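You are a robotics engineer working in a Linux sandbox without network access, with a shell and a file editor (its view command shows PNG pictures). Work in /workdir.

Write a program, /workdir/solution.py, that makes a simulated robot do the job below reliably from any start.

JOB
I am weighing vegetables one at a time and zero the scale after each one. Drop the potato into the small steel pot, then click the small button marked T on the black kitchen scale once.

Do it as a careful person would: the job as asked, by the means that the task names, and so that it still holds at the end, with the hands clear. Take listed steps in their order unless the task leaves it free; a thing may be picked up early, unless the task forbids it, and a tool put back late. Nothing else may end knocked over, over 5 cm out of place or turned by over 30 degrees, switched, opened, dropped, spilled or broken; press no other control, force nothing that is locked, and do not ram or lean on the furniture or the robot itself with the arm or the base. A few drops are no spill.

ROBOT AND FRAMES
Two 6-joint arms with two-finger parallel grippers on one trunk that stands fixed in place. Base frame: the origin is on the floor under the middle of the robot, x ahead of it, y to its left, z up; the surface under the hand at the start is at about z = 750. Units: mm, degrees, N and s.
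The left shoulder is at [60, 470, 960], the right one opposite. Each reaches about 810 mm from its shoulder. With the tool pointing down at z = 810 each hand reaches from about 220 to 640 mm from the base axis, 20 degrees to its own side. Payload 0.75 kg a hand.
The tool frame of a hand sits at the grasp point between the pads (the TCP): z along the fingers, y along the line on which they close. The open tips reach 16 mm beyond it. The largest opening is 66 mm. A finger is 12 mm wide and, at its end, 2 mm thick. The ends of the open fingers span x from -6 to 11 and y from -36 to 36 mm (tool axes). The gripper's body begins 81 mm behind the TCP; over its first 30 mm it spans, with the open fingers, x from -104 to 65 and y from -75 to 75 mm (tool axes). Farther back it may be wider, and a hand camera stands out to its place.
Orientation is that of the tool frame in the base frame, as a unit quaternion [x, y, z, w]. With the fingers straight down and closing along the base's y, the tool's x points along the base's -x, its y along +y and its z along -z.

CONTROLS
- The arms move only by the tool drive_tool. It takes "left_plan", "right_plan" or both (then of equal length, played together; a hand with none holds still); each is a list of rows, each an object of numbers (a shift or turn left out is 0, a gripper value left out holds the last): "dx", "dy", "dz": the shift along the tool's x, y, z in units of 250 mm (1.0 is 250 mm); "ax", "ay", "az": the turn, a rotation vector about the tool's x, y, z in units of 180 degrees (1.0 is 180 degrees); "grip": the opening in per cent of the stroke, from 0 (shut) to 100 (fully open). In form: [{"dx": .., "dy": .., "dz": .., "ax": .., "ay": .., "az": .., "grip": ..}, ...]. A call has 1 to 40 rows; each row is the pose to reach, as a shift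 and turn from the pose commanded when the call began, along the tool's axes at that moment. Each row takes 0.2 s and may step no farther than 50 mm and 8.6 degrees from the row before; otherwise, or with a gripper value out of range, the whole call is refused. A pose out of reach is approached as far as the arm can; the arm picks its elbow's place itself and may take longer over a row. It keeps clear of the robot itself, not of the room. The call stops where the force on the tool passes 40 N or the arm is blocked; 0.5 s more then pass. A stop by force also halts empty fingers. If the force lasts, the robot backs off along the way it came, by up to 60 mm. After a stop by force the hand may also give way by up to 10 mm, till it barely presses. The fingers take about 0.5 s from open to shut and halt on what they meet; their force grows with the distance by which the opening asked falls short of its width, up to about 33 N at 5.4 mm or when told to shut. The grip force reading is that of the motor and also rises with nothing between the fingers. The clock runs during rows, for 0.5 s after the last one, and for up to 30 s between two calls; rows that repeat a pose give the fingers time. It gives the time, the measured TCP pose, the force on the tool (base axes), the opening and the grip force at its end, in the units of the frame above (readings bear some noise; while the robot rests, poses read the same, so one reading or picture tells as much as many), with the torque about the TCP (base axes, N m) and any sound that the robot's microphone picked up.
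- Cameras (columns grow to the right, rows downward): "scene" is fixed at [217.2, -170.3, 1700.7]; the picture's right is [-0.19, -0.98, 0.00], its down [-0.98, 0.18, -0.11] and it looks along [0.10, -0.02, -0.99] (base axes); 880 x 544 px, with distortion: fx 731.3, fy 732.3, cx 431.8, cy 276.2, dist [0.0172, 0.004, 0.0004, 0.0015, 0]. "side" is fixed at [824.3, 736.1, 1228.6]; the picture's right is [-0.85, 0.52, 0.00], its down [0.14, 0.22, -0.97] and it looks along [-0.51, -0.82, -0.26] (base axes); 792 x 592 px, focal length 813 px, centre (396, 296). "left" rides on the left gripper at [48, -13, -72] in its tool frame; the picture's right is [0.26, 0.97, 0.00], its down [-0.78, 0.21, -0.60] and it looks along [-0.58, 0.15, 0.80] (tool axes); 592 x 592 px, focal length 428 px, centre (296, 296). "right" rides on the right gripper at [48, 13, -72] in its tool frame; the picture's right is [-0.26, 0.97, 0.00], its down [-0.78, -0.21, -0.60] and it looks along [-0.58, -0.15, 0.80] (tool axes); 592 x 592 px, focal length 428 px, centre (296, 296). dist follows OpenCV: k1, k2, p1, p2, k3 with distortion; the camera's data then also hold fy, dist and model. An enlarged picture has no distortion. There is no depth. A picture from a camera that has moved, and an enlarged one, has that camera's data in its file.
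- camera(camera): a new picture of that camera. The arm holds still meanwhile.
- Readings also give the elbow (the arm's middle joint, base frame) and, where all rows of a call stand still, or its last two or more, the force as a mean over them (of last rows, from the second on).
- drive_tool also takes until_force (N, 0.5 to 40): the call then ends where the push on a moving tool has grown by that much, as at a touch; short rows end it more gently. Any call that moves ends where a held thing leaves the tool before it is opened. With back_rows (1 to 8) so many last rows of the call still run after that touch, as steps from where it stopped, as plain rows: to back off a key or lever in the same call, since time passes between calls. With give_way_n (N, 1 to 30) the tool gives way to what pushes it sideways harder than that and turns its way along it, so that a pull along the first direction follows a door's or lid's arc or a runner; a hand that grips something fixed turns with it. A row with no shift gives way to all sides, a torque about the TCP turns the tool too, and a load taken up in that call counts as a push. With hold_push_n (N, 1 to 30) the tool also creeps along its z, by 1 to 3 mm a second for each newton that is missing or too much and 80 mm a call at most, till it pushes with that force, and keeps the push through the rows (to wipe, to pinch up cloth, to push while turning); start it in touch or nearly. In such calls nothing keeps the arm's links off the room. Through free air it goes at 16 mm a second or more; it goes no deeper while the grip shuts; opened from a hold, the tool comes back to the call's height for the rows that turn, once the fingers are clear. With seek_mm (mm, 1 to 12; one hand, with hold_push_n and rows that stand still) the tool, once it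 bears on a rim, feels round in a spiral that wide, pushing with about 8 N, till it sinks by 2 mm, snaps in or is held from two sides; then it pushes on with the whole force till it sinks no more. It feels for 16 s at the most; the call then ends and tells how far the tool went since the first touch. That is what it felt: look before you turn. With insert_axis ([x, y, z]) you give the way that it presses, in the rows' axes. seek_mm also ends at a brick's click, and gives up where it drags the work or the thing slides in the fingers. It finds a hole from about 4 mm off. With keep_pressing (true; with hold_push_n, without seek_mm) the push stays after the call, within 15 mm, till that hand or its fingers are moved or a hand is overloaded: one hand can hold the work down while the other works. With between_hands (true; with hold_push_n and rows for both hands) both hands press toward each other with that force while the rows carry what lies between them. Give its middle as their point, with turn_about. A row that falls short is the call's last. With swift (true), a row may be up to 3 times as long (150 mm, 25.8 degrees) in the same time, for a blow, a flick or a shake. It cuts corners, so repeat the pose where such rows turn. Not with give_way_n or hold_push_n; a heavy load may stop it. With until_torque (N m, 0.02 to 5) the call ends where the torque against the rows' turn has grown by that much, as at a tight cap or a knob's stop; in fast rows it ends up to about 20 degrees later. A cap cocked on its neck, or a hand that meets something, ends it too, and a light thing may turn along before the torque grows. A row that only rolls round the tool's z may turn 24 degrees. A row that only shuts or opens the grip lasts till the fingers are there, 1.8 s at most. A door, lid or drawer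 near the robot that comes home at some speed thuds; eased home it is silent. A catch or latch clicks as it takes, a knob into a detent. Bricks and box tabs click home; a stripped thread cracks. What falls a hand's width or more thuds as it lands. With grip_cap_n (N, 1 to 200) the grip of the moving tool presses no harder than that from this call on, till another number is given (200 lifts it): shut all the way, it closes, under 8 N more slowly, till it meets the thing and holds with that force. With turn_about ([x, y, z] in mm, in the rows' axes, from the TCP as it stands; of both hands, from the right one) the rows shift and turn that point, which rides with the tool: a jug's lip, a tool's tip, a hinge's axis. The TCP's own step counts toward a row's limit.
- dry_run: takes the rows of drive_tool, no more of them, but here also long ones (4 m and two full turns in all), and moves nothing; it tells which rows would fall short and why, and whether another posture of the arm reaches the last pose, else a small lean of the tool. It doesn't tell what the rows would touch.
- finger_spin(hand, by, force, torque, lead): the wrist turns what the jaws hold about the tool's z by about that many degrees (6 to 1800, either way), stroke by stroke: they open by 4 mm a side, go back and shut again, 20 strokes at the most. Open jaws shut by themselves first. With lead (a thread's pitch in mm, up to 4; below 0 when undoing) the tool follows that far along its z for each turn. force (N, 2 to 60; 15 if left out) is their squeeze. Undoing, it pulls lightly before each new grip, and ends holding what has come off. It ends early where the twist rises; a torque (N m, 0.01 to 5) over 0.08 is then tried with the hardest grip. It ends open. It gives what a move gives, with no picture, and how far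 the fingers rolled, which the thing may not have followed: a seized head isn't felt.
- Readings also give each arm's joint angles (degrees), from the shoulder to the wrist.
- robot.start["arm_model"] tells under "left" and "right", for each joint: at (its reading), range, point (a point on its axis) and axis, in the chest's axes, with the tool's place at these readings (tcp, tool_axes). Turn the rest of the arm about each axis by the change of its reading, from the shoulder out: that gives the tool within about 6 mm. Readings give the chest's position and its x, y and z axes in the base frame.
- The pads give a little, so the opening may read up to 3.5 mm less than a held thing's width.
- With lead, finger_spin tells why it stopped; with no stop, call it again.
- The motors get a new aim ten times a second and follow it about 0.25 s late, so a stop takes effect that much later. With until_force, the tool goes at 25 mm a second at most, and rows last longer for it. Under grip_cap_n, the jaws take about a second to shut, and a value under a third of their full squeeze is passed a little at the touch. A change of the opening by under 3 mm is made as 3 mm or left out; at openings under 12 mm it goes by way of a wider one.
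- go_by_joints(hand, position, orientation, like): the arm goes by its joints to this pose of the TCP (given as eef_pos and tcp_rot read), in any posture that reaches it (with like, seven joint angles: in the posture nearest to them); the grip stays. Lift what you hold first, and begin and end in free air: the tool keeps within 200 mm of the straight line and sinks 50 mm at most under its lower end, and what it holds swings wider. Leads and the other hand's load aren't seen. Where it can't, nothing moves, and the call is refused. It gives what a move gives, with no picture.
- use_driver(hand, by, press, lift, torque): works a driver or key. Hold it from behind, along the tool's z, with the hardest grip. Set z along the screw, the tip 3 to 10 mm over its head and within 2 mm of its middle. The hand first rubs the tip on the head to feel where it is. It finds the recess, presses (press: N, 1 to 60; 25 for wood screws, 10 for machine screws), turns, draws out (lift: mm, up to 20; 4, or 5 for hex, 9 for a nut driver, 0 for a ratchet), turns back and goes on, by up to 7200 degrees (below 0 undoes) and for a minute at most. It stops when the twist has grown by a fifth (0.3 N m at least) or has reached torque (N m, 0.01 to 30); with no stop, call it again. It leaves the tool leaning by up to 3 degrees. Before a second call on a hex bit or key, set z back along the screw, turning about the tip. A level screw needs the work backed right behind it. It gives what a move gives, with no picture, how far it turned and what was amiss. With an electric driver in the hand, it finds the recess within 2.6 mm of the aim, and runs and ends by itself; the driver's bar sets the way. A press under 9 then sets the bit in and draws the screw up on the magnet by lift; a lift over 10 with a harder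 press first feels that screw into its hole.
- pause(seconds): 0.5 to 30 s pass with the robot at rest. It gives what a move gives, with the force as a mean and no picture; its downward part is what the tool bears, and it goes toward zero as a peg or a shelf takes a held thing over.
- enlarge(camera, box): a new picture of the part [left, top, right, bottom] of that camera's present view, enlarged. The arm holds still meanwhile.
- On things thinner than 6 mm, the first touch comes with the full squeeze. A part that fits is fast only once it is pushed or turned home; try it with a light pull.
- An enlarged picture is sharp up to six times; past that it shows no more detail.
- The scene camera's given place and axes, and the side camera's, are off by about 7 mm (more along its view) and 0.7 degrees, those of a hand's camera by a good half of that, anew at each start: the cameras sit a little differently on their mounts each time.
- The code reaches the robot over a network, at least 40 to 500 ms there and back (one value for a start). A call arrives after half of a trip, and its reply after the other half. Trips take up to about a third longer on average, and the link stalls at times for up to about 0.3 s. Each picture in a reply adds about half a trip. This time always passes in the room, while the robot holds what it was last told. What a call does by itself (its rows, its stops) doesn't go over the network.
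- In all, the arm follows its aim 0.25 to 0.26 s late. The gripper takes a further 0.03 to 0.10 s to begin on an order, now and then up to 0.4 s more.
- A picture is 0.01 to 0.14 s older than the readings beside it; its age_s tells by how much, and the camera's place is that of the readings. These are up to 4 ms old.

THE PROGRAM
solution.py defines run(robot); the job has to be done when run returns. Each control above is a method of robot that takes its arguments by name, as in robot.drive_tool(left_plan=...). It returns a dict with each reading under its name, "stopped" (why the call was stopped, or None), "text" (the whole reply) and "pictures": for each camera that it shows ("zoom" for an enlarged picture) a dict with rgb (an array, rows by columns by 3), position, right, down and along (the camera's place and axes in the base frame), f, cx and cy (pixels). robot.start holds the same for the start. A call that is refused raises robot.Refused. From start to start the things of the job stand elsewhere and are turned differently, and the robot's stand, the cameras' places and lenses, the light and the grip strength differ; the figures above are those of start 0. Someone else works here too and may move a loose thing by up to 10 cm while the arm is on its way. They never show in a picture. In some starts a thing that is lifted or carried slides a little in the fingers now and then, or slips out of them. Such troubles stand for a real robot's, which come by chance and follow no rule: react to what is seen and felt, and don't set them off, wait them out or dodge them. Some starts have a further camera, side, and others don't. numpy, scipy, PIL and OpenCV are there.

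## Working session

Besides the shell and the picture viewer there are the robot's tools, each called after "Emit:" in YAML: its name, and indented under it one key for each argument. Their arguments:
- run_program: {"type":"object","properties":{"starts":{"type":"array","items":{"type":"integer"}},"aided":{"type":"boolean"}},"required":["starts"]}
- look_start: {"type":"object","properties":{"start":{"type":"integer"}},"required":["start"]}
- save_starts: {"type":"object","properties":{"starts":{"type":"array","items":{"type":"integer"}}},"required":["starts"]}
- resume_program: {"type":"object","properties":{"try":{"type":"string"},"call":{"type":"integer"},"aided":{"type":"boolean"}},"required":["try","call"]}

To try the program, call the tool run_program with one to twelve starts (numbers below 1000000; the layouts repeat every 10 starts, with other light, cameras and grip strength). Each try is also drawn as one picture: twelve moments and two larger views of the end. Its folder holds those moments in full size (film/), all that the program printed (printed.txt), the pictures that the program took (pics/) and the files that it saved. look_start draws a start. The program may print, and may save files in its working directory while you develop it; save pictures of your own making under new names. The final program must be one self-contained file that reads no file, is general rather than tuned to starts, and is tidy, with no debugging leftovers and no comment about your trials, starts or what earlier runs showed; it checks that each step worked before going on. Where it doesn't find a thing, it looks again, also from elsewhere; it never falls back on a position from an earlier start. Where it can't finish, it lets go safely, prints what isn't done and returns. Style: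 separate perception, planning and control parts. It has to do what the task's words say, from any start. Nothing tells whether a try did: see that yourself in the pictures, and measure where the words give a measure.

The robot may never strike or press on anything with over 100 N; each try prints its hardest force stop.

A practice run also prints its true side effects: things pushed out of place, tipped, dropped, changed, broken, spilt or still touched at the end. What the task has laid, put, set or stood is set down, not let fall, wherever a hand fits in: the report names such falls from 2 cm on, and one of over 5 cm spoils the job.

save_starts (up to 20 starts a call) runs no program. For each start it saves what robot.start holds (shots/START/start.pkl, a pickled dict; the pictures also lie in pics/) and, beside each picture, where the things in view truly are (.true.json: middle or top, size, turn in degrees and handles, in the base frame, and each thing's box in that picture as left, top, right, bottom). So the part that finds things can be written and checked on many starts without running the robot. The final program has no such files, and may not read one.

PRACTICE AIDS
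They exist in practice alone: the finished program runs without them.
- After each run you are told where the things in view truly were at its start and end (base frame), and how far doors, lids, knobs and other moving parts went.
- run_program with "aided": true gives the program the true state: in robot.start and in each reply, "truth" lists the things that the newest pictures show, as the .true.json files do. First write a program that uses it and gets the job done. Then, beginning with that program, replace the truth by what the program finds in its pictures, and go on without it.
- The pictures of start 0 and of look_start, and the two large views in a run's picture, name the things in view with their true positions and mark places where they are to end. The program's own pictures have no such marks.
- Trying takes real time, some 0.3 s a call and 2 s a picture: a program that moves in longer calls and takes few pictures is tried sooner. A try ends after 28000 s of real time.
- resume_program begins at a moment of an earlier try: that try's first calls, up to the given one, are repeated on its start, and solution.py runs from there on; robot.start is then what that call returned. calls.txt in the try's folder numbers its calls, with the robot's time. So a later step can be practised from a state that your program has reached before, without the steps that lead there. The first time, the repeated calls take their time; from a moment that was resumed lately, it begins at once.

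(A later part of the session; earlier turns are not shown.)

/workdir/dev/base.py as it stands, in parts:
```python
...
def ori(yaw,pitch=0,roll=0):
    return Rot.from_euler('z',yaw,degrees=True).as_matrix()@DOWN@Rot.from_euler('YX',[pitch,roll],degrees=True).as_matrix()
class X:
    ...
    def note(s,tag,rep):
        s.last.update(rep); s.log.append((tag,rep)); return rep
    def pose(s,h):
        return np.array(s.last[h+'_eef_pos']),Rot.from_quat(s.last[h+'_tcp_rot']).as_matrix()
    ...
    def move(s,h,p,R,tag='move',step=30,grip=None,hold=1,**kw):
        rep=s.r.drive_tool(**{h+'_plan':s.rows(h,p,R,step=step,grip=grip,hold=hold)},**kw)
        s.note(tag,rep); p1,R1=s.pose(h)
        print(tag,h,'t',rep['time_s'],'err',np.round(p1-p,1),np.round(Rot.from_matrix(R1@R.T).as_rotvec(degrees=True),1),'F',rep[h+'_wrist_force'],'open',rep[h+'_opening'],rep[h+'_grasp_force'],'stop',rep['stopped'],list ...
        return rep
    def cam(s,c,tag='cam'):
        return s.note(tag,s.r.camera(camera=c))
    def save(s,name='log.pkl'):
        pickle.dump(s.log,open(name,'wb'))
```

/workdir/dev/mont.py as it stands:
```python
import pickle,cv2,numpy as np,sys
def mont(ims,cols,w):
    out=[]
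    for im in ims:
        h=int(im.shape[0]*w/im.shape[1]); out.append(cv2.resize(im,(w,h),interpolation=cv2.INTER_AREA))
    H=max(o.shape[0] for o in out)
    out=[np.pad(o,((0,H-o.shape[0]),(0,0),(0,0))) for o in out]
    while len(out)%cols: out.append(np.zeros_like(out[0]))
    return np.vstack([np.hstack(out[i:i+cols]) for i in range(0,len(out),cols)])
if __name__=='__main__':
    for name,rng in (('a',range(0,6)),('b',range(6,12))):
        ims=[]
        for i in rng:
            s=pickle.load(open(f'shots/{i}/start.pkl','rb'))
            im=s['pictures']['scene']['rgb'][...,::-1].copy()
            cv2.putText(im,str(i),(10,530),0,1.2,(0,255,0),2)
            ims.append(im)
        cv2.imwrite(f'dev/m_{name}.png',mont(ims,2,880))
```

Emit:
run_program:
  starts: [0,2,4,5]
  aided: true

```text
start 0: the program ran to its end; ended at 28 s after 22 calls; force stops 0; side effects: none; picture: runs/003_start0/film.png
truly, at the start (base frame, mm): potato middle [404.0, -23.0, 772.0], turned -170.0 degrees; small steel pot middle [438.0, -160.0, 808.0], turned -90.0 degrees; kitchen scale tare button middle [334.0, -215.0, 769.0], slid to -0.0 (shut 0.0, open 2.0); spice mill crank middle [566.0, -200.0, 909.0], turned to 0.0 degrees (shut 0.0, open 360.0); kitchen scale middle [420.0, -160.0, 759.0], turned -90.0 degrees; steel plate middle [530.0, -440.0, 762.0], turned 102.0 degrees; steel bowl middle [580.0, -490.0, 773.0], turned 157.0 degrees; spice mill drawer middle [630.0, -178.0, 774.0], slid to 0.0 (shut 0.0, open 70.0); box spice mill middle [630.0, -200.0, 816.0], turned 180.0 degrees
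truly, at the end (base frame, mm): potato middle [404.0, -23.0, 772.0], turned -170.0 degrees; small steel pot middle [438.0, -160.0, 808.0], turned -90.0 degrees; kitchen scale tare button middle [334.0, -215.0, 769.0], slid to -0.0 (shut 0.0, open 2.0); kitchen scale middle [420.0, -160.0, 759.0], turned -90.0 degrees; spice mill crank middle [566.0, -200.0, 909.0], turned to 0.0 degrees (shut 0.0, open 360.0); box spice mill middle [630.0, -200.0, 816.0], turned 180.0 degrees; spice mill drawer middle [630.0, -178.0, 774.0], slid to 0.0 (shut 0.0, open 70.0); steel plate middle [530.0, -440.0, 762.0], turned 102.0 degrees; steel bowl middle [580.0, -490.0, 773.0], turned 157.0 degrees
truly, parts that move: kitchen scale tare button slides from 0 (shut) to 2 (open) mm: -0 at the start, -0 to -0 on the way, -0 at the end; spice mill crank turns from 0 (shut) to 360 (open) degrees: 0 at the start, 0 to 0 on the way, 0 at the end; spice mill drawer slides from 0 (shut) to 70 (open) mm: 0 at the start, 0 to 0 on the way, 0 at the end
move left t 3.2 err [ 3.6 -1.2 -0.5] [-0.7  0.3  0. ] F [13.8, -5.7, 4.4] open 66.0 0.2 stop None []
move right t 4.6 err [ 2.5 -0.9 -3.4] [-0.3  0.9  0.1] F [12.6, 2.4, 6.6] open 66.0 0.0 stop None []
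look right t 7.3 err [-1.4 -0.5  4.6] [-0.1 -1.5 -0.1] F [-9.2, -13.3, -6.6] open 66.0 0.0 stop None []
look_tilt right t 8.9 err [  0.4   3.5 -10.2] [-1.3  0.7  0.2] F [8.5, 14.3, 2.3] open 66.0 0.1 stop None []
look45 right t 11.2 err [-1.  -4.4  1.3] [ 0.5  0.2 -0.2] F [-2.6, -1.4, -8.0] open 66.0 0.0 stop None []
look90 right t 13.5 err [-3.1  0.7  6.8] [ 0.9 -0.7 -0.2] F [-11.2, -6.0, -4.7] open 66.0 0.1 stop None []
look-45 right t 18.5 err [ 1.2 -1.8  0.5] [-0.  -0.4  0.2] F [-10.7, -16.5, -8.3] open 66.0 0.1 stop None []
pot right t 21.6 err [-1.2  0.5  0.4] [-0.4  0.6 -0.2] F [-15.6, -12.3, -2.7] open 66.0 0.1 stop None []
b1 right t 23.5 err [  2.2   0.9 -10.4] [-0.5  0.7  0.1] F [13.2, 10.8, -0.9] open 66.0 0.1 stop None []
b2 right t 24.9 err [ 2.5  2.1 13.9] [ 1.4 -1.4  0. ] F [2.4, 0.8, 5.9] open 66.0 0.1 stop None []
b3 right t 26.2 err [-1.8 -1.4 -0.8] [-0.1 -0.2 -0.1] F [3.0, 0.4, 5.8] open 66.0 0.1 stop None []
move right t 28.3 err [ -0.5   1.  -15.1] [-1.7  1.6  0. ] F [0.3, 0.1, -9.6] open 66.0 0.1 stop None []

start 2: the program ran to its end; ended at 28 s after 23 calls; force stops 0; side effects: none; picture: runs/003_start2/film.png
truly, at the start (base frame, mm): potato middle [467.0, 41.0, 772.0], turned 88.0 degrees; small steel pot middle [388.0, -110.0, 808.0], turned -90.0 degrees; kitchen scale tare button middle [284.0, -165.0, 769.0], slid to -0.0 (shut 0.0, open 2.0); spice mill crank middle [516.0, -150.0, 909.0], turned to 0.0 degrees (shut 0.0, open 360.0); kitchen scale middle [370.0, -110.0, 759.0], turned -90.0 degrees; steel plate middle [480.0, -390.0, 762.0], turned 102.0 degrees; box spice mill middle [580.0, -150.0, 816.0], turned 180.0 degrees; steel bowl middle [530.0, -440.0, 773.0], turned 157.0 degrees; spice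 mill drawer middle [580.0, -128.0, 774.0], slid to 0.0 (shut 0.0, open 70.0); jar lid middle [740.0, -210.0, 811.0], turned -99.0 degrees
truly, at the end (base frame, mm): potato middle [467.0, 41.0, 772.0], turned 88.0 degrees; small steel pot middle [388.0, -110.0, 808.0], turned -90.0 degrees; kitchen scale tare button middle [284.0, -165.0, 769.0], slid to -0.0 (shut 0.0, open 2.0); kitchen scale middle [370.0, -110.0, 759.0], turned -90.0 degrees; spice mill crank middle [516.0, -150.0, 909.0], turned to 0.0 degrees (shut 0.0, open 360.0); box spice mill middle [580.0, -150.0, 816.0], turned 180.0 degrees; spice mill drawer middle [580.0, -128.0, 774.0], slid to 0.0 (shut 0.0, open 70.0); steel plate middle [480.0, -390.0, 762.0], turned 102.0 degrees; steel bowl middle [530.0, -440.0, 773.0], turned 157.0 degrees
truly, parts that move: kitchen scale tare button slides from 0 (shut) to 2 (open) mm: -0 at the start, -0 to -0 on the way, -0 at the end; spice mill crank turns from 0 (shut) to 360 (open) degrees: 0 at the start, 0 to 0 on the way, 0 at the end; spice mill drawer slides from 0 (shut) to 70 (open) mm: 0 at the start, 0 to 0 on the way, 0 at the end
move left t 2.8 err [ 1.1 -2.1 -2.7] [-0.6  0.5  0.1] F [12.7, -6.3, 5.0] open 65.9 0.0 stop None []
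move right t 4.6 err [ 3.   0.2 -4.3] [ 0.   0.5 -0.1] F [12.8, 5.1, 3.1] open 65.9 0.0 stop None []
look right t 7.8 err [-5.  -3.6  6.1] [ 0.2 -0.7 -0.1] F [-6.4, -13.6, -5.6] open 65.9 0.0 stop None []
look_tilt right t 9.2 err [ 2.9  3.1 -9.1] [-1.7  0.5  0.1] F [6.1, 16.1, 1.3] open 65.9 0.1 stop None []
look45 right t 11.5 err [-1.9 -2.5 -4.5] [ 0.4  0.4 -0.1] F [-0.2, 2.6, -7.9] open 65.9 0.0 stop None []
look90 right t 13.8 err [-1.5  0.8 11. ] [ 1.1 -1.   0.1] F [-10.9, -7.3, -6.7] open 65.9 0.0 stop None []
look-45 right t 18.7 err [ 2.1 -0.9  0.8] [ 0.2 -0.4  0.2] F [-7.9, -17.4, -6.8] open 65.9 0.0 stop None []
pot right t 21.8 err [-2.7  1.8  3.5] [ 0.  -0.1 -0.5] F [-1.9, -0.4, 4.7] open 65.9 0.1 stop None []
b1 right t 23.6 err [  2.1  -2.4 -12.8] [-1.4  1.4  0.5] F [10.4, 12.5, -1.7] open 65.9 0.0 stop None []
b2 right t 24.9 err [ 1.8  3.4 13.4] [ 1.6 -1.1 -0.2] F [1.8, 0.9, 5.9] open 65.9 0.0 stop None []
b3 right t 26.2 err [-0.5 -0.6  0.9] [ 0.1 -0.3 -0.2] F [2.5, 1.4, 6.2] open 65.9 0.0 stop None []
move right t 28.3 err [ -1.   -0.5 -17. ] [-2.1  1.4  0.1] F [0.2, 1.7, -8.3] open 65.9 0.0 stop None []

start 4: the program ran to its end; ended at 34 s after 23 calls; force stops 0; side effects: none; picture: runs/003_start4/film.png
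truly, at the start (base frame, mm): potato middle [369.0, 92.0, 772.0], turned -73.0 degrees; small steel pot middle [438.0, -60.0, 808.0], turned -90.0 degrees; kitchen scale tare button middle [334.0, -115.0, 769.0], slid to -0.0 (shut 0.0, open 2.0); spice mill crank middle [566.0, -100.0, 909.0], turned to 0.0 degrees (shut 0.0, open 360.0); kitchen scale middle [420.0, -60.0, 759.0], turned -90.0 degrees; box spice mill middle [630.0, -100.0, 816.0], turned 180.0 degrees; steel plate middle [530.0, -340.0, 762.0], turned 102.0 degrees; spice mill drawer middle [630.0, -78.0, 774.0], slid to 0.0 (shut 0.0, open 70.0); steel bowl middle [580.0, -390.0, 773.0], turned 157.0 degrees
truly, at the end (base frame, mm): potato middle [369.0, 92.0, 772.0], turned -73.0 degrees; small steel pot middle [438.0, -60.0, 808.0], turned -90.0 degrees; kitchen scale tare button middle [334.0, -115.0, 769.0], slid to -0.0 (shut 0.0, open 2.0); kitchen scale middle [420.0, -60.0, 759.0], turned -90.0 degrees; spice mill crank middle [566.0, -100.0, 909.0], turned to 0.0 degrees (shut 0.0, open 360.0); box spice mill middle [630.0, -100.0, 816.0], turned 180.0 degrees; spice mill drawer middle [630.0, -78.0, 774.0], slid to 0.0 (shut 0.0, open 70.0); steel plate middle [530.0, -340.0, 762.0], turned 102.0 degrees; steel bowl middle [580.0, -390.0, 773.0], turned 157.0 degrees
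truly, parts that move: kitchen scale tare button slides from 0 (shut) to 2 (open) mm: -0 at the start, -0 to -0 on the way, -0 at the end; spice mill crank turns from 0 (shut) to 360 (open) degrees: 0 at the start, 0 to 0 on the way, 0 at the end; spice mill drawer slides from 0 (shut) to 70 (open) mm: 0 at the start, 0 to 0 on the way, 0 at the end
move left t 2.9 err [ 0.8 -0.3 -3.7] [-0.2  0.9  0.1] F [13.1, -5.8, 6.9] open 66.0 0.1 stop None []
move right t 5.7 err [ 2.3  1.3 -3.2] [0.2 0.5 0.2] F [13.8, 5.5, 4.2] open 66.0 0.1 stop None []
look right t 9.7 err [-1.4 -2.9  5.2] [ 0.  -0.5 -0.3] F [-11.1, -19.8, -9.6] open 66.0 0.1 stop None []
look_tilt right t 11.6 err [  1.5   2.3 -14.5] [-1.8  0.5  0.2] F [8.9, 19.9, 1.4] open 66.0 0.0 stop None []
look45 right t 14.2 err [-1.2 -1.4 -2.5] [0.5 0.3 0. ] F [-1.3, -1.6, -8.9] open 66.0 0.1 stop None []
look90 right t 16.9 err [-2.  -2.9 15.4] [ 1.2 -1.1 -0.2] F [-8.9, -6.5, -2.0] open 66.0 0.0 stop None []
look-45 right t 22.3 err [ 2.5 -1.2 -1.5] [ 0.  -0.3 -0.1] F [-13.4, -24.5, -8.2] open 66.0 0.1 stop None []
pot right t 25.8 err [-3.4  3.   4.5] [0.2 0.2 0. ] F [5.2, 5.3, 6.4] open 66.0 0.0 stop None []
b1 right t 28.0 err [  2.3  -3.  -15.7] [-1.4  1.3  0.2] F [13.6, 15.0, -0.6] open 66.0 0.0 stop None []
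b2 right t 29.7 err [ 3.2  3.3 17.7] [ 1.6 -1.6 -0.3] F [3.1, 2.8, 6.3] open 66.0 0.2 stop None []
b3 right t 31.4 err [-0.3  1.2 -0.9] [ 0.  -0.1  0.2] F [2.2, 3.9, 6.2] open 66.0 0.1 stop None []
move right t 33.9 err [ -0.8  -2.  -21.8] [-2.1  1.5  0.3] F [-1.3, -0.1, -9.7] open 66.0 0.0 stop None []

start 5: the program ran to its end; ended at 35 s after 22 calls; force stops 1, the hardest at 44 N; side effects: none; picture: runs/003_start5/film.png
truly, at the start (base frame, mm): potato middle [568.0, -3.0, 772.0], turned 173.0 degrees; small steel pot middle [488.0, -160.0, 808.0], turned -90.0 degrees; kitchen scale tare button middle [384.0, -215.0, 769.0], slid to -0.0 (shut 0.0, open 2.0); spice mill crank middle [616.0, -200.0, 909.0], turned to 0.0 degrees (shut 0.0, open 360.0); kitchen scale middle [470.0, -160.0, 759.0], turned -90.0 degrees; steel plate middle [580.0, -440.0, 762.0], turned 102.0 degrees; steel bowl middle [630.0, -490.0, 773.0], turned 157.0 degrees; box spice mill middle [680.0, -200.0, 816.0], turned 180.0 degrees
truly, at the end (base frame, mm): potato middle [568.0, -3.0, 772.0], turned 173.0 degrees; small steel pot middle [444.0, -148.0, 808.0], turned -87.0 degrees; kitchen scale tare button middle [384.0, -215.0, 769.0], slid to -0.0 (shut 0.0, open 2.0); kitchen scale middle [470.0, -160.0, 759.0], turned -90.0 degrees; spice mill crank middle [616.0, -200.0, 909.0], turned to 0.0 degrees (shut 0.0, open 360.0); box spice mill middle [680.0, -200.0, 816.0], turned 180.0 degrees; spice mill drawer middle [680.0, -178.0, 774.0], slid to 0.0 (shut 0.0, open 70.0); steel plate middle [580.0, -440.0, 762.0], turned 102.0 degrees; steel bowl middle [630.0, -490.0, 773.0], turned 157.0 degrees
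truly, parts that move: kitchen scale tare button slides from 0 (shut) to 2 (open) mm: -0 at the start, -0 to -0 on the way, -0 at the end; spice mill crank turns from 0 (shut) to 360 (open) degrees: 0 at the start, 0 to 0 on the way, 0 at the end; spice mill drawer slides from 0 (shut) to 70 (open) mm: 0 at the start, 0 to 0 on the way, 0 at the end
move left t 3.1 err [ 2.6  1.  -1.6] [-0.6  0.2  0.1] F [11.8, -4.6, 4.0] open 65.9 0.1 stop None []
move right t 4.8 err [ 1.9  1.5 -0.6] [-0.2  0.8  0.2] F [13.4, 5.5, 6.6] open 65.9 0.1 stop None []
look right t 8.1 err [-2.2 -4.6  3.2] [ 0.  -1.  -0.1] F [-10.9, -14.0, -8.3] open 65.9 0.0 stop None []
look_tilt right t 10.3 err [ 1.6  3.1 -9.7] [-1.   1.  -0.2] F [11.1, 14.4, 2.1] open 65.9 0.1 stop None []
look45 right t 13.2 err [-2.3 -1.9  5.4] [ 1.  -0.3  0.2] F [-8.8, -4.6, -8.1] open 65.9 0.0 stop None []
look90 right t 16.2 err [0.6 1.1 2.9] [ 0.4 -0.4 -0.2] F [-17.5, -8.0, -8.3] open 65.9 0.0 stop None []
look-45 right t 21.8 err [ 1.5 -2.3 -0.2] [-0.4 -0.2  0.3] F [-14.5, -18.7, -9.0] open 65.9 0.0 stop None []
pot right t 25.5 err [-1.8  1.9  0.3] [-0.1  0.1 -0.5] F [-22.5, -16.2, -6.1] open 65.9 0.0 stop None []
b1 right t 28.1 err [  4.1  -2.5 -13.2] [-0.6  1.3  0.3] F [16.0, 10.5, -0.8] open 65.9 0.0 stop None []
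b2 right t 30.1 err [ 1.3  3.1 16.3] [ 1.3 -1.8 -0.2] F [3.5, 1.3, 6.5] open 65.9 0.0 stop None []
b3 right t 32.0 err [10.5 12.3 45.9] [ 3.8 -4.2  0.2] F [3.8, 2.7, 1.3] open 65.9 0.1 stop stopped in row 3 (right hand): the force on the tool passed its limit at 44 N (the readings are from after the stop); the commanded pose is now the measured one []
move right t 34.5 err [ -3.5  -0.6 -11.3] [-1.5  1.7  0.1] F [-0.8, -1.0, -10.1] open 65.9 0.0 stop None []
```

```bash
cd /workdir; cat > dev/showlog.py <<'E'
import sys,pickle; sys.path.insert(0,'dev')
from mont import *
run=sys.argv[1]; cols=int(sys.argv[2]); w=int(sys.argv[3]); cams=sys.argv[4].split(',') if len(sys.argv)>4 else None
L=pickle.load(open(f'runs/{run}/log.pkl','rb')); ims=[]
for tag,r in L:
    if tag=='start': continue
    for c,p in r['pictures'].items():
        if cams and c not in cams: continue
        im=p['rgb'][...,::-1].copy(); cv2.putText(im,f'{tag} {r.get("time_s","")}',(5,im.shape[0]-10),0,0.9,(0,255,0),2); ims.append(im)
cv2.imwrite('dev/v.png',mont(ims,cols,w))
E
python3 dev/showlog.py 003_start5 4 420; python3 -c "
import pickle
for tag,r in pickle.load(open('runs/003_start5/log.pkl','rb')):
    print(tag,r.get('time_s'),[t['centre'] for t in r['truth'] if t['name']=='small steel pot'],r.get('right_eef_pos'))
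"
```

```text
start 0.0 [[488.0, -160.0, 808.0]] [396.6, -357.4, 1091.9]
move 3.1 [[488.0, -160.0, 808.0]] [396.8, -357.4, 1092.0]
move 4.8 [[488.0, -160.0, 808.0]] [331.9, -398.5, 1059.4]
cam None [[488.0, -160.0, 808.0]] None
look 8.1 [[488.0, -160.0, 808.0]] [355.8, -164.6, 1031.2]
look None [[488.0, -160.0, 808.0]] None
look_tilt 10.3 [[488.0, -160.0, 808.0]] [329.6, -156.9, 968.3]
look_tilt None [[488.0, -160.0, 808.0]] None
look45 13.2 [[488.0, -160.0, 808.0]] [375.7, -251.9, 1033.4]
look45 None [[488.0, -160.0, 808.0]] None
look90 16.2 [[488.0, -160.0, 808.0]] [458.6, -268.9, 1030.9]
look90 None [[488.0, -160.0, 808.0]] None
look-45 21.8 [[488.0, -160.0, 808.0]] [379.5, -102.3, 1027.8]
look-45 None [[488.0, -160.0, 808.0]] None
pot 25.5 [[488.0, -160.0, 808.0]] [486.2, -158.1, 948.3]
pot None [[488.0, -160.0, 808.0]] None
b1 28.1 [[488.0, -160.0, 808.0]] [388.1, -217.5, 907.8]
b1 None [[488.0, -160.0, 808.0]] None
b2 30.1 [[435.0, -159.0, 808.0]] [385.3, -211.9, 867.3]
b2 None [[435.0, -159.0, 808.0]] None
b3 32.0 [[445.0, -148.0, 808.0]] [394.5, -202.7, 861.9]
b3 None [[445.0, -148.0, 808.0]] None
move 34.5 [[444.0, -148.0, 808.0]] [380.5, -215.6, 959.7]
```

View /workdir/dev/v.png

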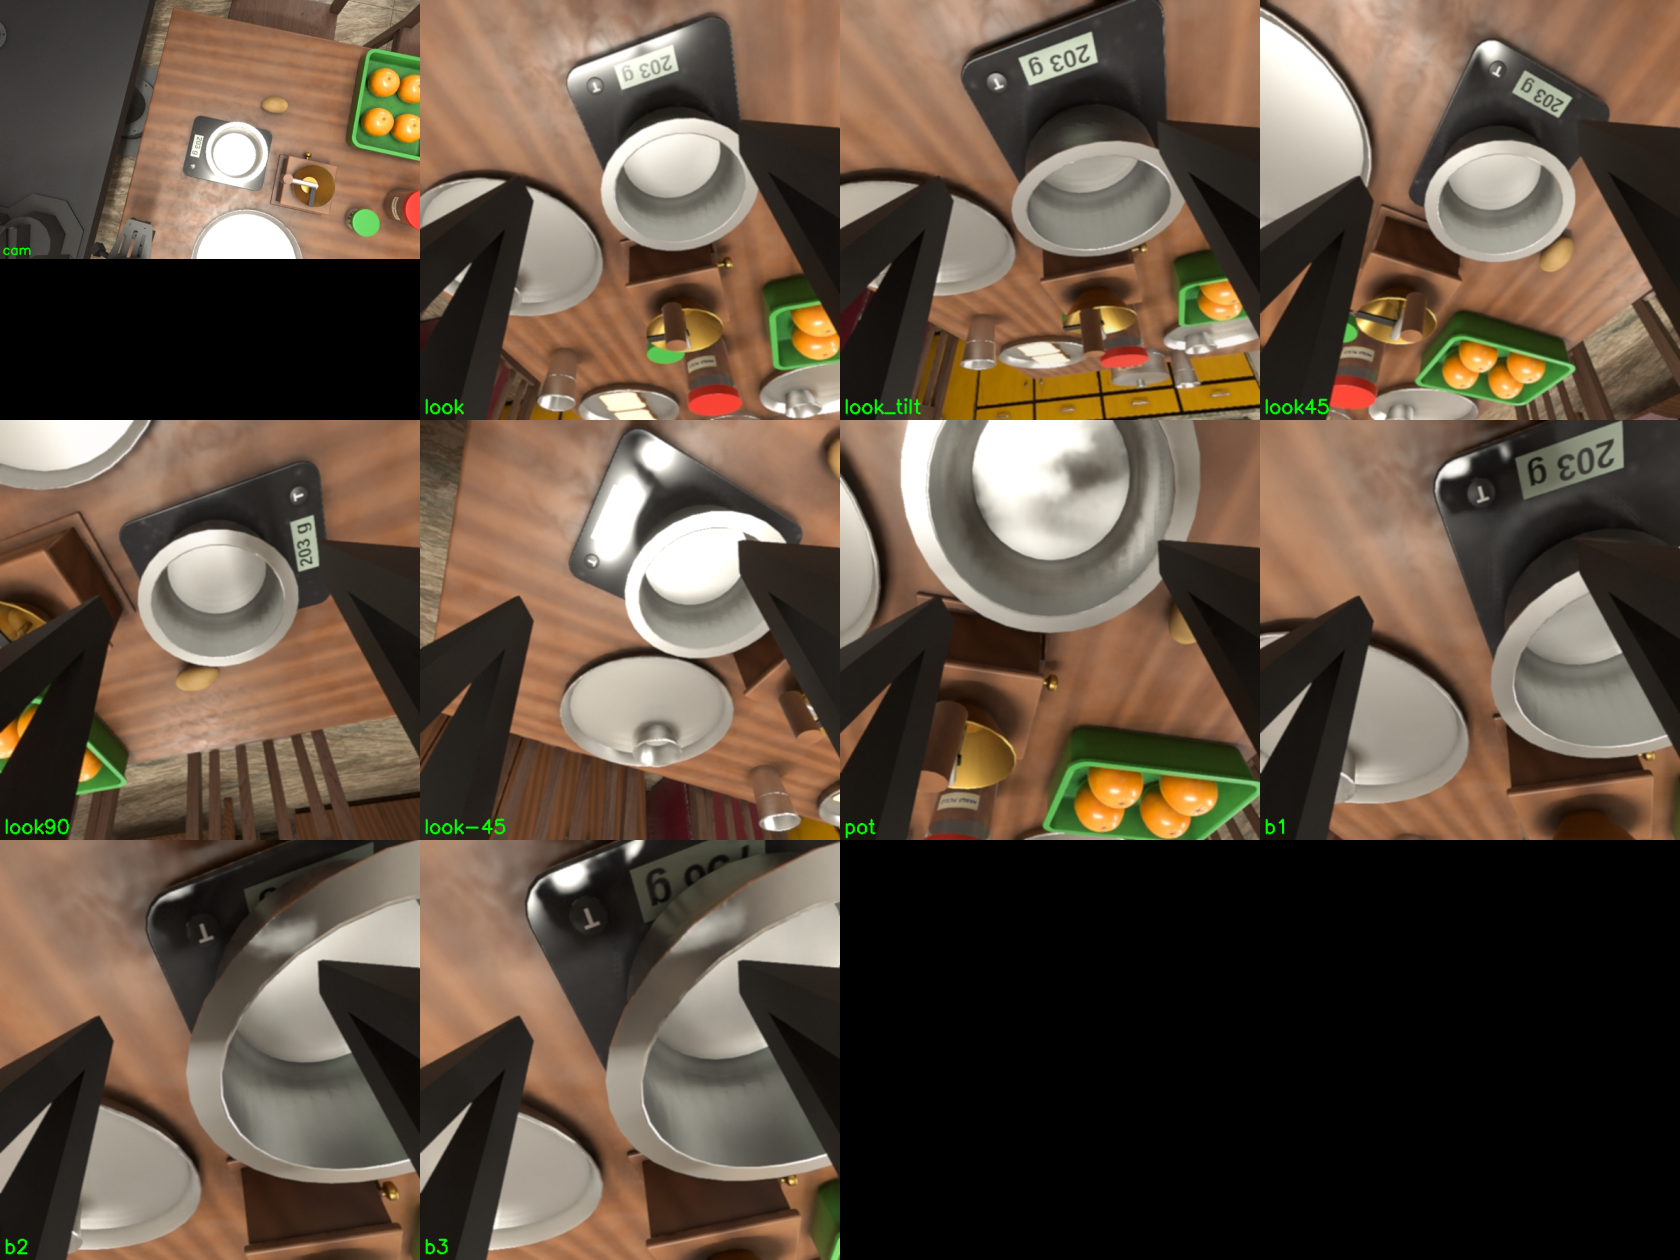

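```bash
cd /workdir; cat > dev/geo.py <<'E'
import numpy as np,cv2,pickle
def proj(p,P):
    q=np.asarray(P,float)-p['position']
    x=q@p['right']/(q@p['along']); y=q@p['down']/(q@p['along'])
    d=p.get('dist')
    if d is not None:
        r2=x*x+y*y; k=1+d[0]*r2+d[1]*r2*r2+d[4]*r2**3
        x,y=x*k+2*d[2]*x*y+d[3]*(r2+2*x*x), y*k+d[2]*(r2+2*y*y)+2*d[3]*x*y
    return np.stack([p['cx']+p['f']*x,p['cy']+p.get('fy',p['f'])*y],-1)
def rect(p,c,half,z,res):
    a=np.arange(half,-half,-res)
    X,Y=np.meshgrid(a+c[0],a+c[1],indexing='ij')
    uv=proj(p,np.stack([X,Y,X*0+z],-1)).astype(np.float32)
    return cv2.remap(p['rgb'],uv[...,0],uv[...,1],cv2.INTER_CUBIC)
E
python3 -c "
import sys; sys.path.insert(0,'dev')
from geo import *
L=pickle.load(open('runs/003_start2/log.pkl','rb'))
T={t['name']:t for t in L[0][1]['truth']}
z=[r for t,r in L if t=='zoom'][0]['pictures']['zoom']
c=T['kitchen scale']['centre']
a=rect(z,[c[0]-50,c[1]],110,768,0.25)
b=[r for t,r in L if t=='b3' and r['pictures']][0]['pictures']['right']['rgb']
b=cv2.resize(b,(880,880),interpolation=cv2.INTER_CUBIC)
cv2.imwrite('dev/v.png',np.hstack([a,b])[...,::-1])
"
```

```text
(no output)
```

View /workdir/dev/v.png

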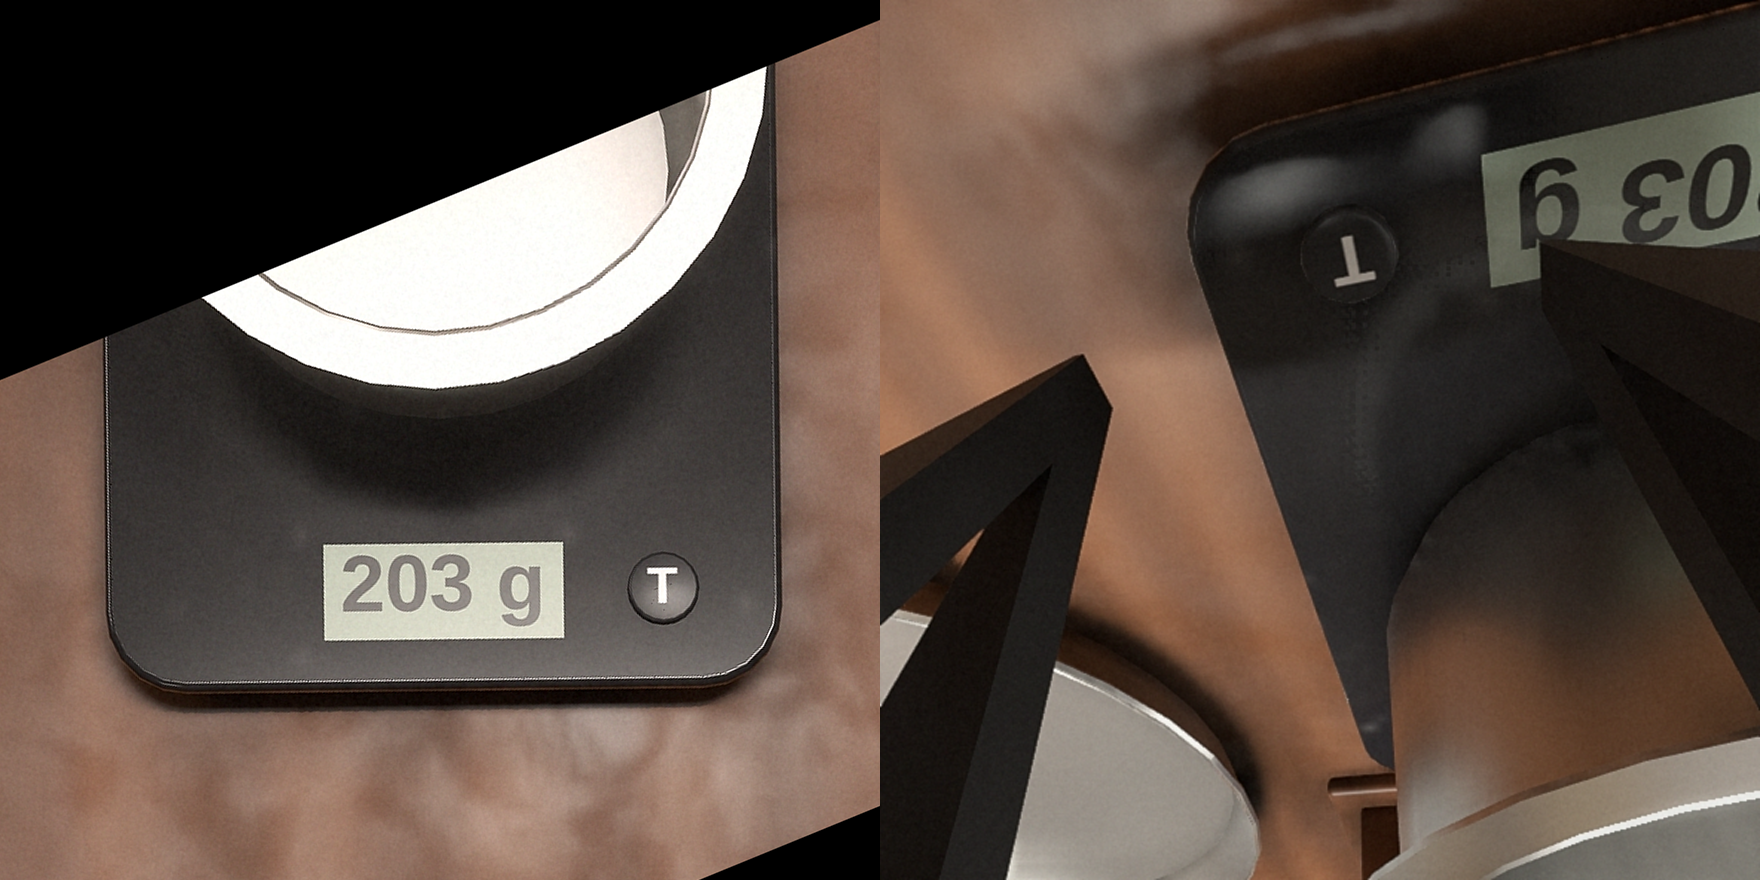

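```bash
cd /workdir; cat > dev/fit0.py <<'E'
import sys; sys.path.insert(0,'dev')
from geo import *
from mont import mont
from scipy.spatial.transform import Rotation as Rot
from scipy.optimize import least_squares
from scipy.ndimage import map_coordinates
def circle(c,r,n):
    a=np.linspace(0,2*np.pi,n,endpoint=False); u=np.stack([np.cos(a),np.sin(a),0*a],1)
    return np.array(c)+r*u,u
def rectangle(c,hx,hy,margin,step):
    P=[];N=[]
    for s in (-1,1):
        for t in np.arange(-hy+margin,hy-margin+.1,step): P.append([s*hx,t,0]);N.append([s,0,0])
        for t in np.arange(-hx+margin,hx-margin+.1,step): P.append([t,s*hy,0]);N.append([0,s,0])
    return np.array(P)+c,np.array(N,float)
def moved(p,x,tcp):
    R=Rot.from_rotvec(x[3:],degrees=True).as_matrix(); q=dict(p)
    q['position']=tcp+R@(p['position']-tcp)+x[:3]
    for k in ('right','down','along'): q[k]=R@p[k]
    return q
def feat(rgb):
    l=np.log(cv2.GaussianBlur(rgb.astype(np.float32),(0,0),1.0)+15)
    return np.stack([l.mean(2),2.5*(l[...,0]-l[...,2])],-1)
def fit(p,tcp,P,N,x0):
    F=feat(p['rgb']); x=np.array(x0,float)
    for k in (14,10,7,5,3,3):
        q=moved(p,x,tcp); uv=proj(q,P); T=np.cross(N,[0,0,1]); t=proj(q,P+T)-uv; t/=np.linalg.norm(t,axis=1)[:,None]; n=np.stack([t[:,1],-t[:,0]],1)
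        s=np.arange(-k,k+.1,.5); S=uv[:,None]+s[None,:,None]*n[:,None]
        prof=np.stack([map_coordinates(F[...,c],[S[...,1]-.5,S[...,0]-.5],order=1,mode='nearest') for c in range(2)],-1)
        g=np.linalg.norm(prof[:,2:]-prof[:,:-2],axis=-1); j=g.argmax(1); ok=(g.max(1)>.06)&(uv>5).all(1)&(uv<587).all(1)
        e=uv+s[1:-1][j][:,None]*n
        f=lambda x:np.r_[((proj(moved(p,x,tcp),P[ok])-e[ok])*n[ok]).sum(1),x[:3]/60,x[3:]/20]
        r=least_squares(f,x,loss='cauchy',f_scale=max(.7,k/6)); x=r.x
    return x,(np.abs(r.fun[:-6])<1).sum()
def model(T):
    c=np.array(T['kitchen scale']['centre']); c[2]=768; pc=np.array(T['small steel pot']['centre']); pc[2]=848
    parts=[rectangle(c-[0,0,1],110,85,22,6),rectangle(c+[-86,0,0],30*0+12,30,2,3),circle(c+[-86,-55,3],9,12),circle(pc,64.8,48),circle(pc,52,36)]
    return np.vstack([a for a,b in parts]),np.vstack([b for a,b in parts])
if __name__=='__main__':
  ims=[]
  for run in sys.argv[1:]:
    L=pickle.load(open(f'runs/{run}/log.pkl','rb')); last={}; T={}
    xprev=None
    for tag,r in L:
        last.update(r); T.update({t['name']:t for t in r['truth']})
        if 'right' in r['pictures'] and tag!='start' and tag not in('pot','b3'):
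            p=r['pictures']['right']; tcp=np.array(last['right_eef_pos']); P,N=model(T)
            best=max((fit(p,tcp,P,N,[0,0,0,a,b,0]) for a in (-4,0,4) for b in (-4,0,4)),key=lambda z:z[1])
            x=best[0]; R=Rot.from_quat(last['right_tcp_rot']).as_matrix()
            print(run,f'{tag:10s}','dpos',np.round(x[:3],1),'drot',np.round(x[3:],1),'in tool',np.round(R.T@x[3:],1),best[1],last['right_joint angles'])
            im=p['rgb'][...,::-1].copy()
            for u in proj(moved(p,x,tcp),P): cv2.circle(im,tuple(np.round(u-.5).astype(int)),1,(0,255,0),-1)
            for u in proj(p,P): cv2.circle(im,tuple(np.round(u-.5).astype(int)),1,(0,0,255),-1)
            ims.append(im)
  cv2.imwrite('dev/v.png',mont(ims[::3][:8],4,450))
E
python3 dev/fit0.py 003_start0 003_start2 003_start4 003_start5
```

```text
003_start0 look       dpos [46.6 -9.3 -0.9] drot [1.8 7.5 2.2] in tool [-1.9  7.5 -2.2] 85 [52.1, 6.5, 0.0, 87.1, -1.2, 85.6, 52.3]
003_start0 look_tilt  dpos [ 33.5 -12.8  16.2] drot [2.9 6.9 5.5] in tool [-4.2  6.8 -4.7] 86 [61.9, 3.0, 0.0, 105.4, -14.2, 66.5, 66.7]
003_start0 look45     dpos [51.4 12.6 -0.8] drot [-2.4  9.2  5.2] in tool [-4.8  8.2 -5.1] 113 [38.6, -2.8, 0.0, 99.3, 0.6, 83.5, -6.4]
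003_start0 look90     dpos [-2.7  0.5  1. ] drot [-0.2 -1.3  4.5] in tool [ 1.2  0.1 -4.6] 126 [29.9, 7.0, 0.0, 86.0, 0.4, 85.9, -60.1]
003_start0 look-45    dpos [3.5 1.9 3.1] drot [-1.4 -1.2  4.3] in tool [ 0.1 -1.8 -4.3] 86 [53.9, 19.4, 0.0, 69.7, -0.2, 90.8, 98.7]
003_start0 b1         dpos [ 4.6  0.3 -0.8] drot [-0.3 -1.4  5.2] in tool [ 0.4 -1.5 -5.2] 92 [42.8, 10.2, 0.0, 106.5, 0.1, 64.3, 42.5]
003_start0 b2         dpos [ 7.8  2.5 -0.5] drot [-0.7  0.8  4.9] in tool [ 0.6  0.9 -4.9] 87 [42.9, 13.2, 0.0, 112.3, 0.1, 52.5, 42.7]
003_start2 look       dpos [ 50.3 -11.1  -5.3] drot [-0.8 10.  -0.9] in tool [ 0.9 10.   0.9] 91 [61.8, 8.6, 0.0, 84.1, -0.5, 86.8, 61.9]
003_start2 look_tilt  dpos [ 18.7 -14.9  -1.4] drot [-0.5 -0.6  1.7] in tool [ 0.  -0.6 -1.7] 71 [71.8, 8.1, 0.0, 98.7, -15.1, 70.9, 76.1]
003_start2 look45     dpos [53.1  6.9 -4.4] drot [-3.7 11.5  2.6] in tool [-5.5 10.8 -2.5] 106 [50.7, -2.5, 0.0, 100.0, 0.6, 82.5, 5.6]
003_start2 look90     dpos [-0.2 -1.8 -1.5] drot [-1.5  0.7  1.9] in tool [-0.8  1.4 -2. ] 125 [40.1, 4.6, 0.0, 88.3, 0.3, 85.5, -50.1]
003_start2 look-45    dpos [ 2.6 -6.  -3.4] drot [-2.4 -0.3  1.9] in tool [ 1.5 -1.9 -1.9] 97 [62.5, 23.1, 0.0, 63.9, -0.3, 92.7, 107.2]
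003_start2 b1         dpos [ 7.1 -7.9 -4.4] drot [-1.   0.9  2.2] in tool [ 1.1  0.8 -2.2] 93 [53.1, 11.2, 0.0, 105.6, 0.3, 65.2, 52.4]
003_start2 b2         dpos [ 6.8 -6.4 -5. ] drot [-1.4  0.6  2. ] in tool [ 1.4  0.6 -2. ] 89 [53.8, 14.0, 0.0, 111.2, 0.1, 52.9, 53.8]
003_start4 look       dpos [-5.1 -7.4 -0.2] drot [-0.9  0.2  4.3] in tool [ 0.8  0.2 -4.3] 114 [59.0, 23.9, 0.0, 61.8, -0.4, 94.1, 59.2]
003_start4 look_tilt  dpos [ 0.7 -8.9 -2.7] drot [-2.4  0.9  3.4] in tool [ 1.5  0.8 -3.9] 111 [67.9, 19.9, 0.0, 82.6, -14.5, 74.0, 71.0]
003_start4 look45     dpos [46.2  3.7 -1.3] drot [-1.8 11.7  4.6] in tool [-7.   9.6 -4.5] 113 [49.8, 11.0, 0.0, 82.4, 0.5, 86.5, 4.7]
003_start4 look90     dpos [  6.6 -20.2 -28. ] drot [5.2 3.8 4.6] in tool [-3.9 -5.2 -4.4] 100 [40.5, 18.5, 0.0, 68.2, 0.2, 91.8, -49.3]
003_start4 look-45    dpos [21.2 -3.   0.8] drot [-2.1  3.2  4.2] in tool [ 3.7  0.8 -4.2] 71 [60.1, 46.8, 0.0, 22.8, -0.2, 110.3, 105.0]
003_start4 b1         dpos [ 0.6 -7.4 -2.3] drot [-0.4  1.1  3.4] in tool [ 0.4  1.  -3.5] 95 [51.8, 23.4, 0.0, 87.4, 0.1, 71.1, 51.5]
003_start4 b2         dpos [ 1.5 -8.  -2.6] drot [-0.8  0.8  3.3] in tool [ 0.7  0.9 -3.3] 89 [52.4, 24.7, 0.0, 93.0, -0.3, 60.1, 52.9]
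003_start5 look       dpos [-2.9 -4.5 -3.6] drot [-0.2 -0.9 -3.3] in tool [ 0.3 -0.9  3.3] 111 [46.2, 12.5, 0.0, 79.3, -0.7, 87.5, 46.3]
003_start5 look_tilt  dpos [29.9 20.5  5.5] drot [-5.7  7.7 -5.1] in tool [6.8 7.8 3.4] 90 [55.1, 7.8, 0.0, 99.1, -13.1, 66.5, 59.7]
003_start5 look45     dpos [51.8  4.6 -8.8] drot [-1.9 10.9 -3. ] in tool [-6.3  9.   3.2] 104 [34.3, 4.2, 0.0, 89.9, 0.7, 85.0, -11.0]
003_start5 look90     dpos [30.2 26.9  2.4] drot [-6.2  5.3 -2.5] in tool [-5.3  6.2  2.5] 97 [26.7, 17.0, 0.0, 72.8, 0.1, 89.6, -63.1]
003_start5 look-45    dpos [-3.6 -0.5 -3.6] drot [-1.1 -1.  -3.6] in tool [ 0.1 -1.5  3.6] 84 [49.1, 26.9, 0.0, 57.9, -0.3, 95.4, 93.7]
003_start5 b1         dpos [-0.3 14.8 -2.1] drot [-7.6 -1.7 -3.2] in tool [ 7.5 -1.6  3.4] 74 [37.4, 17.1, 0.0, 96.9, 0.3, 67.5, 36.9]
003_start5 b2         dpos [ 2.  -5.  -6.6] drot [ 0.2 -0.2 -4.3] in tool [-0.1 -0.3  4.3] 54 [38.5, 18.7, 0.0, 103.1, -0.1, 56.0, 38.8]
```

View /workdir/dev/v.png

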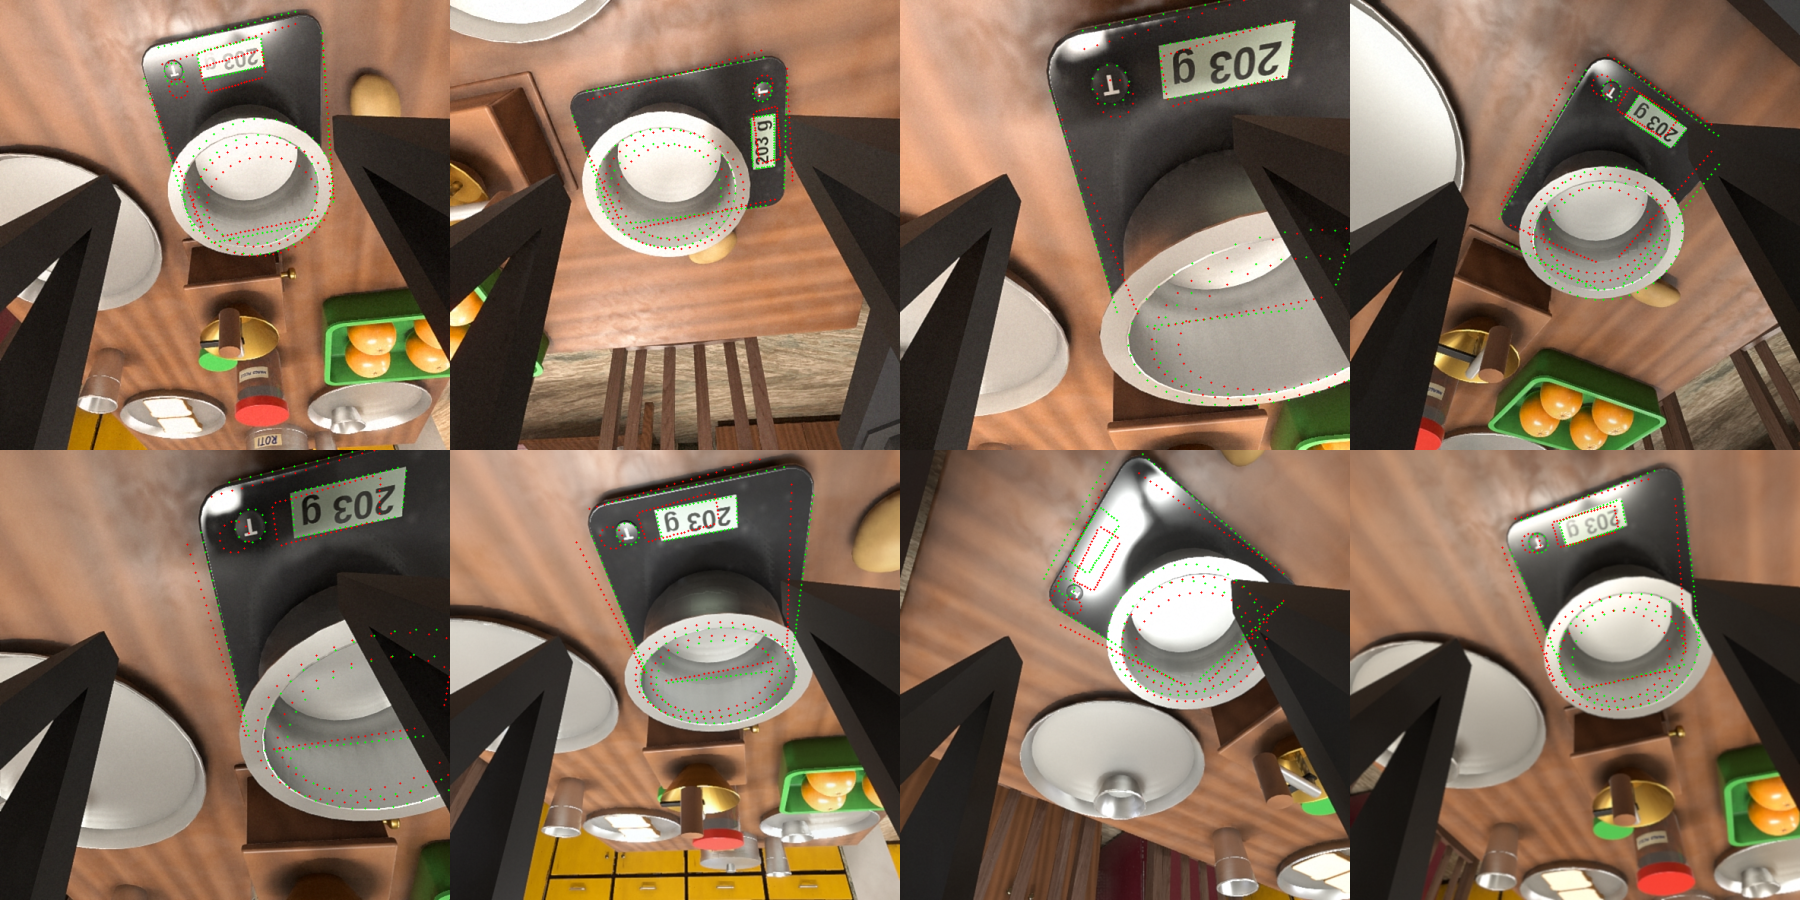

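```bash
cd /workdir; cat dev/base.py > solution.py; cat >> solution.py <<'E'
def run(robot):
    x=X(robot)
    T={t['name']:t for t in robot.start['truth']}
    def truth(n):
        T.update({t['name']:t for t in x.last['truth']}); return np.array(T[n]['centre'])
    x.note('start',robot.start)
    x.move('left',[330,380,1060],ori(0))
    yaw=(T['potato']['yaw']-40+90)%180-90+40
    R=ori(yaw)
    p0,_=x.pose('right')
    for h in (200,130,70,35):
        x.move('right',truth('potato')+[0,0,h],R,tag=f'p{h}'); x.cam('right',f'p{h}')
    x.move('right',truth('potato')+[0,0,4],R,tag='p0',until_force=10,step=10); x.cam('right','p0')
    rep=x.note('close',robot.drive_tool(right_plan=[{'grip':0}]*3,grip_cap_n=20)); print('close',rep['right_opening'],rep['right_grasp_force'])
    x.cam('right','closed')
    x.move('right',truth('potato')+[0,0,170],R,tag='lift'); x.cam('right','lift')
    R=ori(60)
    for h in (170,130,100):
        x.move('right',truth('small steel pot')+[0,0,h],R,tag=f'pot{h}'); x.cam('right',f'pot{h}')
    x.move('right',truth('small steel pot')+[0,0,28],R,tag='in',until_force=8,step=10); x.cam('right','in'); x.cam('side','in')
    o=x.last['right_opening']
    rep=x.note('open',robot.drive_tool(right_plan=[{'grip':min(100,(o+9)/.66)}]*4)); print(rep['text'][-330:])
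    x.cam('right','released')
    x.move('right',truth('small steel pot')+[0,0,170],R,tag='up'); x.cam('right','up')
    b=truth('kitchen scale tare button')
    x.move('right',b+[0,0,200],ori(0),grip=0)
    for h in (130,80,45):
        x.move('right',b+[0,0,h],ori(0),tag=f'b{h}'); x.cam('right',f'b{h}')
    rep=x.move('right',b+[0,0,0],ori(0),tag='press',until_force=6,step=5); print(rep['text'][:200],'...',rep['text'][-330:]); x.cam('right','press')
    rep=x.move('right',b+[0,0,130],ori(0),tag='up'); print(rep['text'][-330:]); x.cam('right','after')
    x.cam('scene')
    x.save()
E
```

```text
(no output)
```

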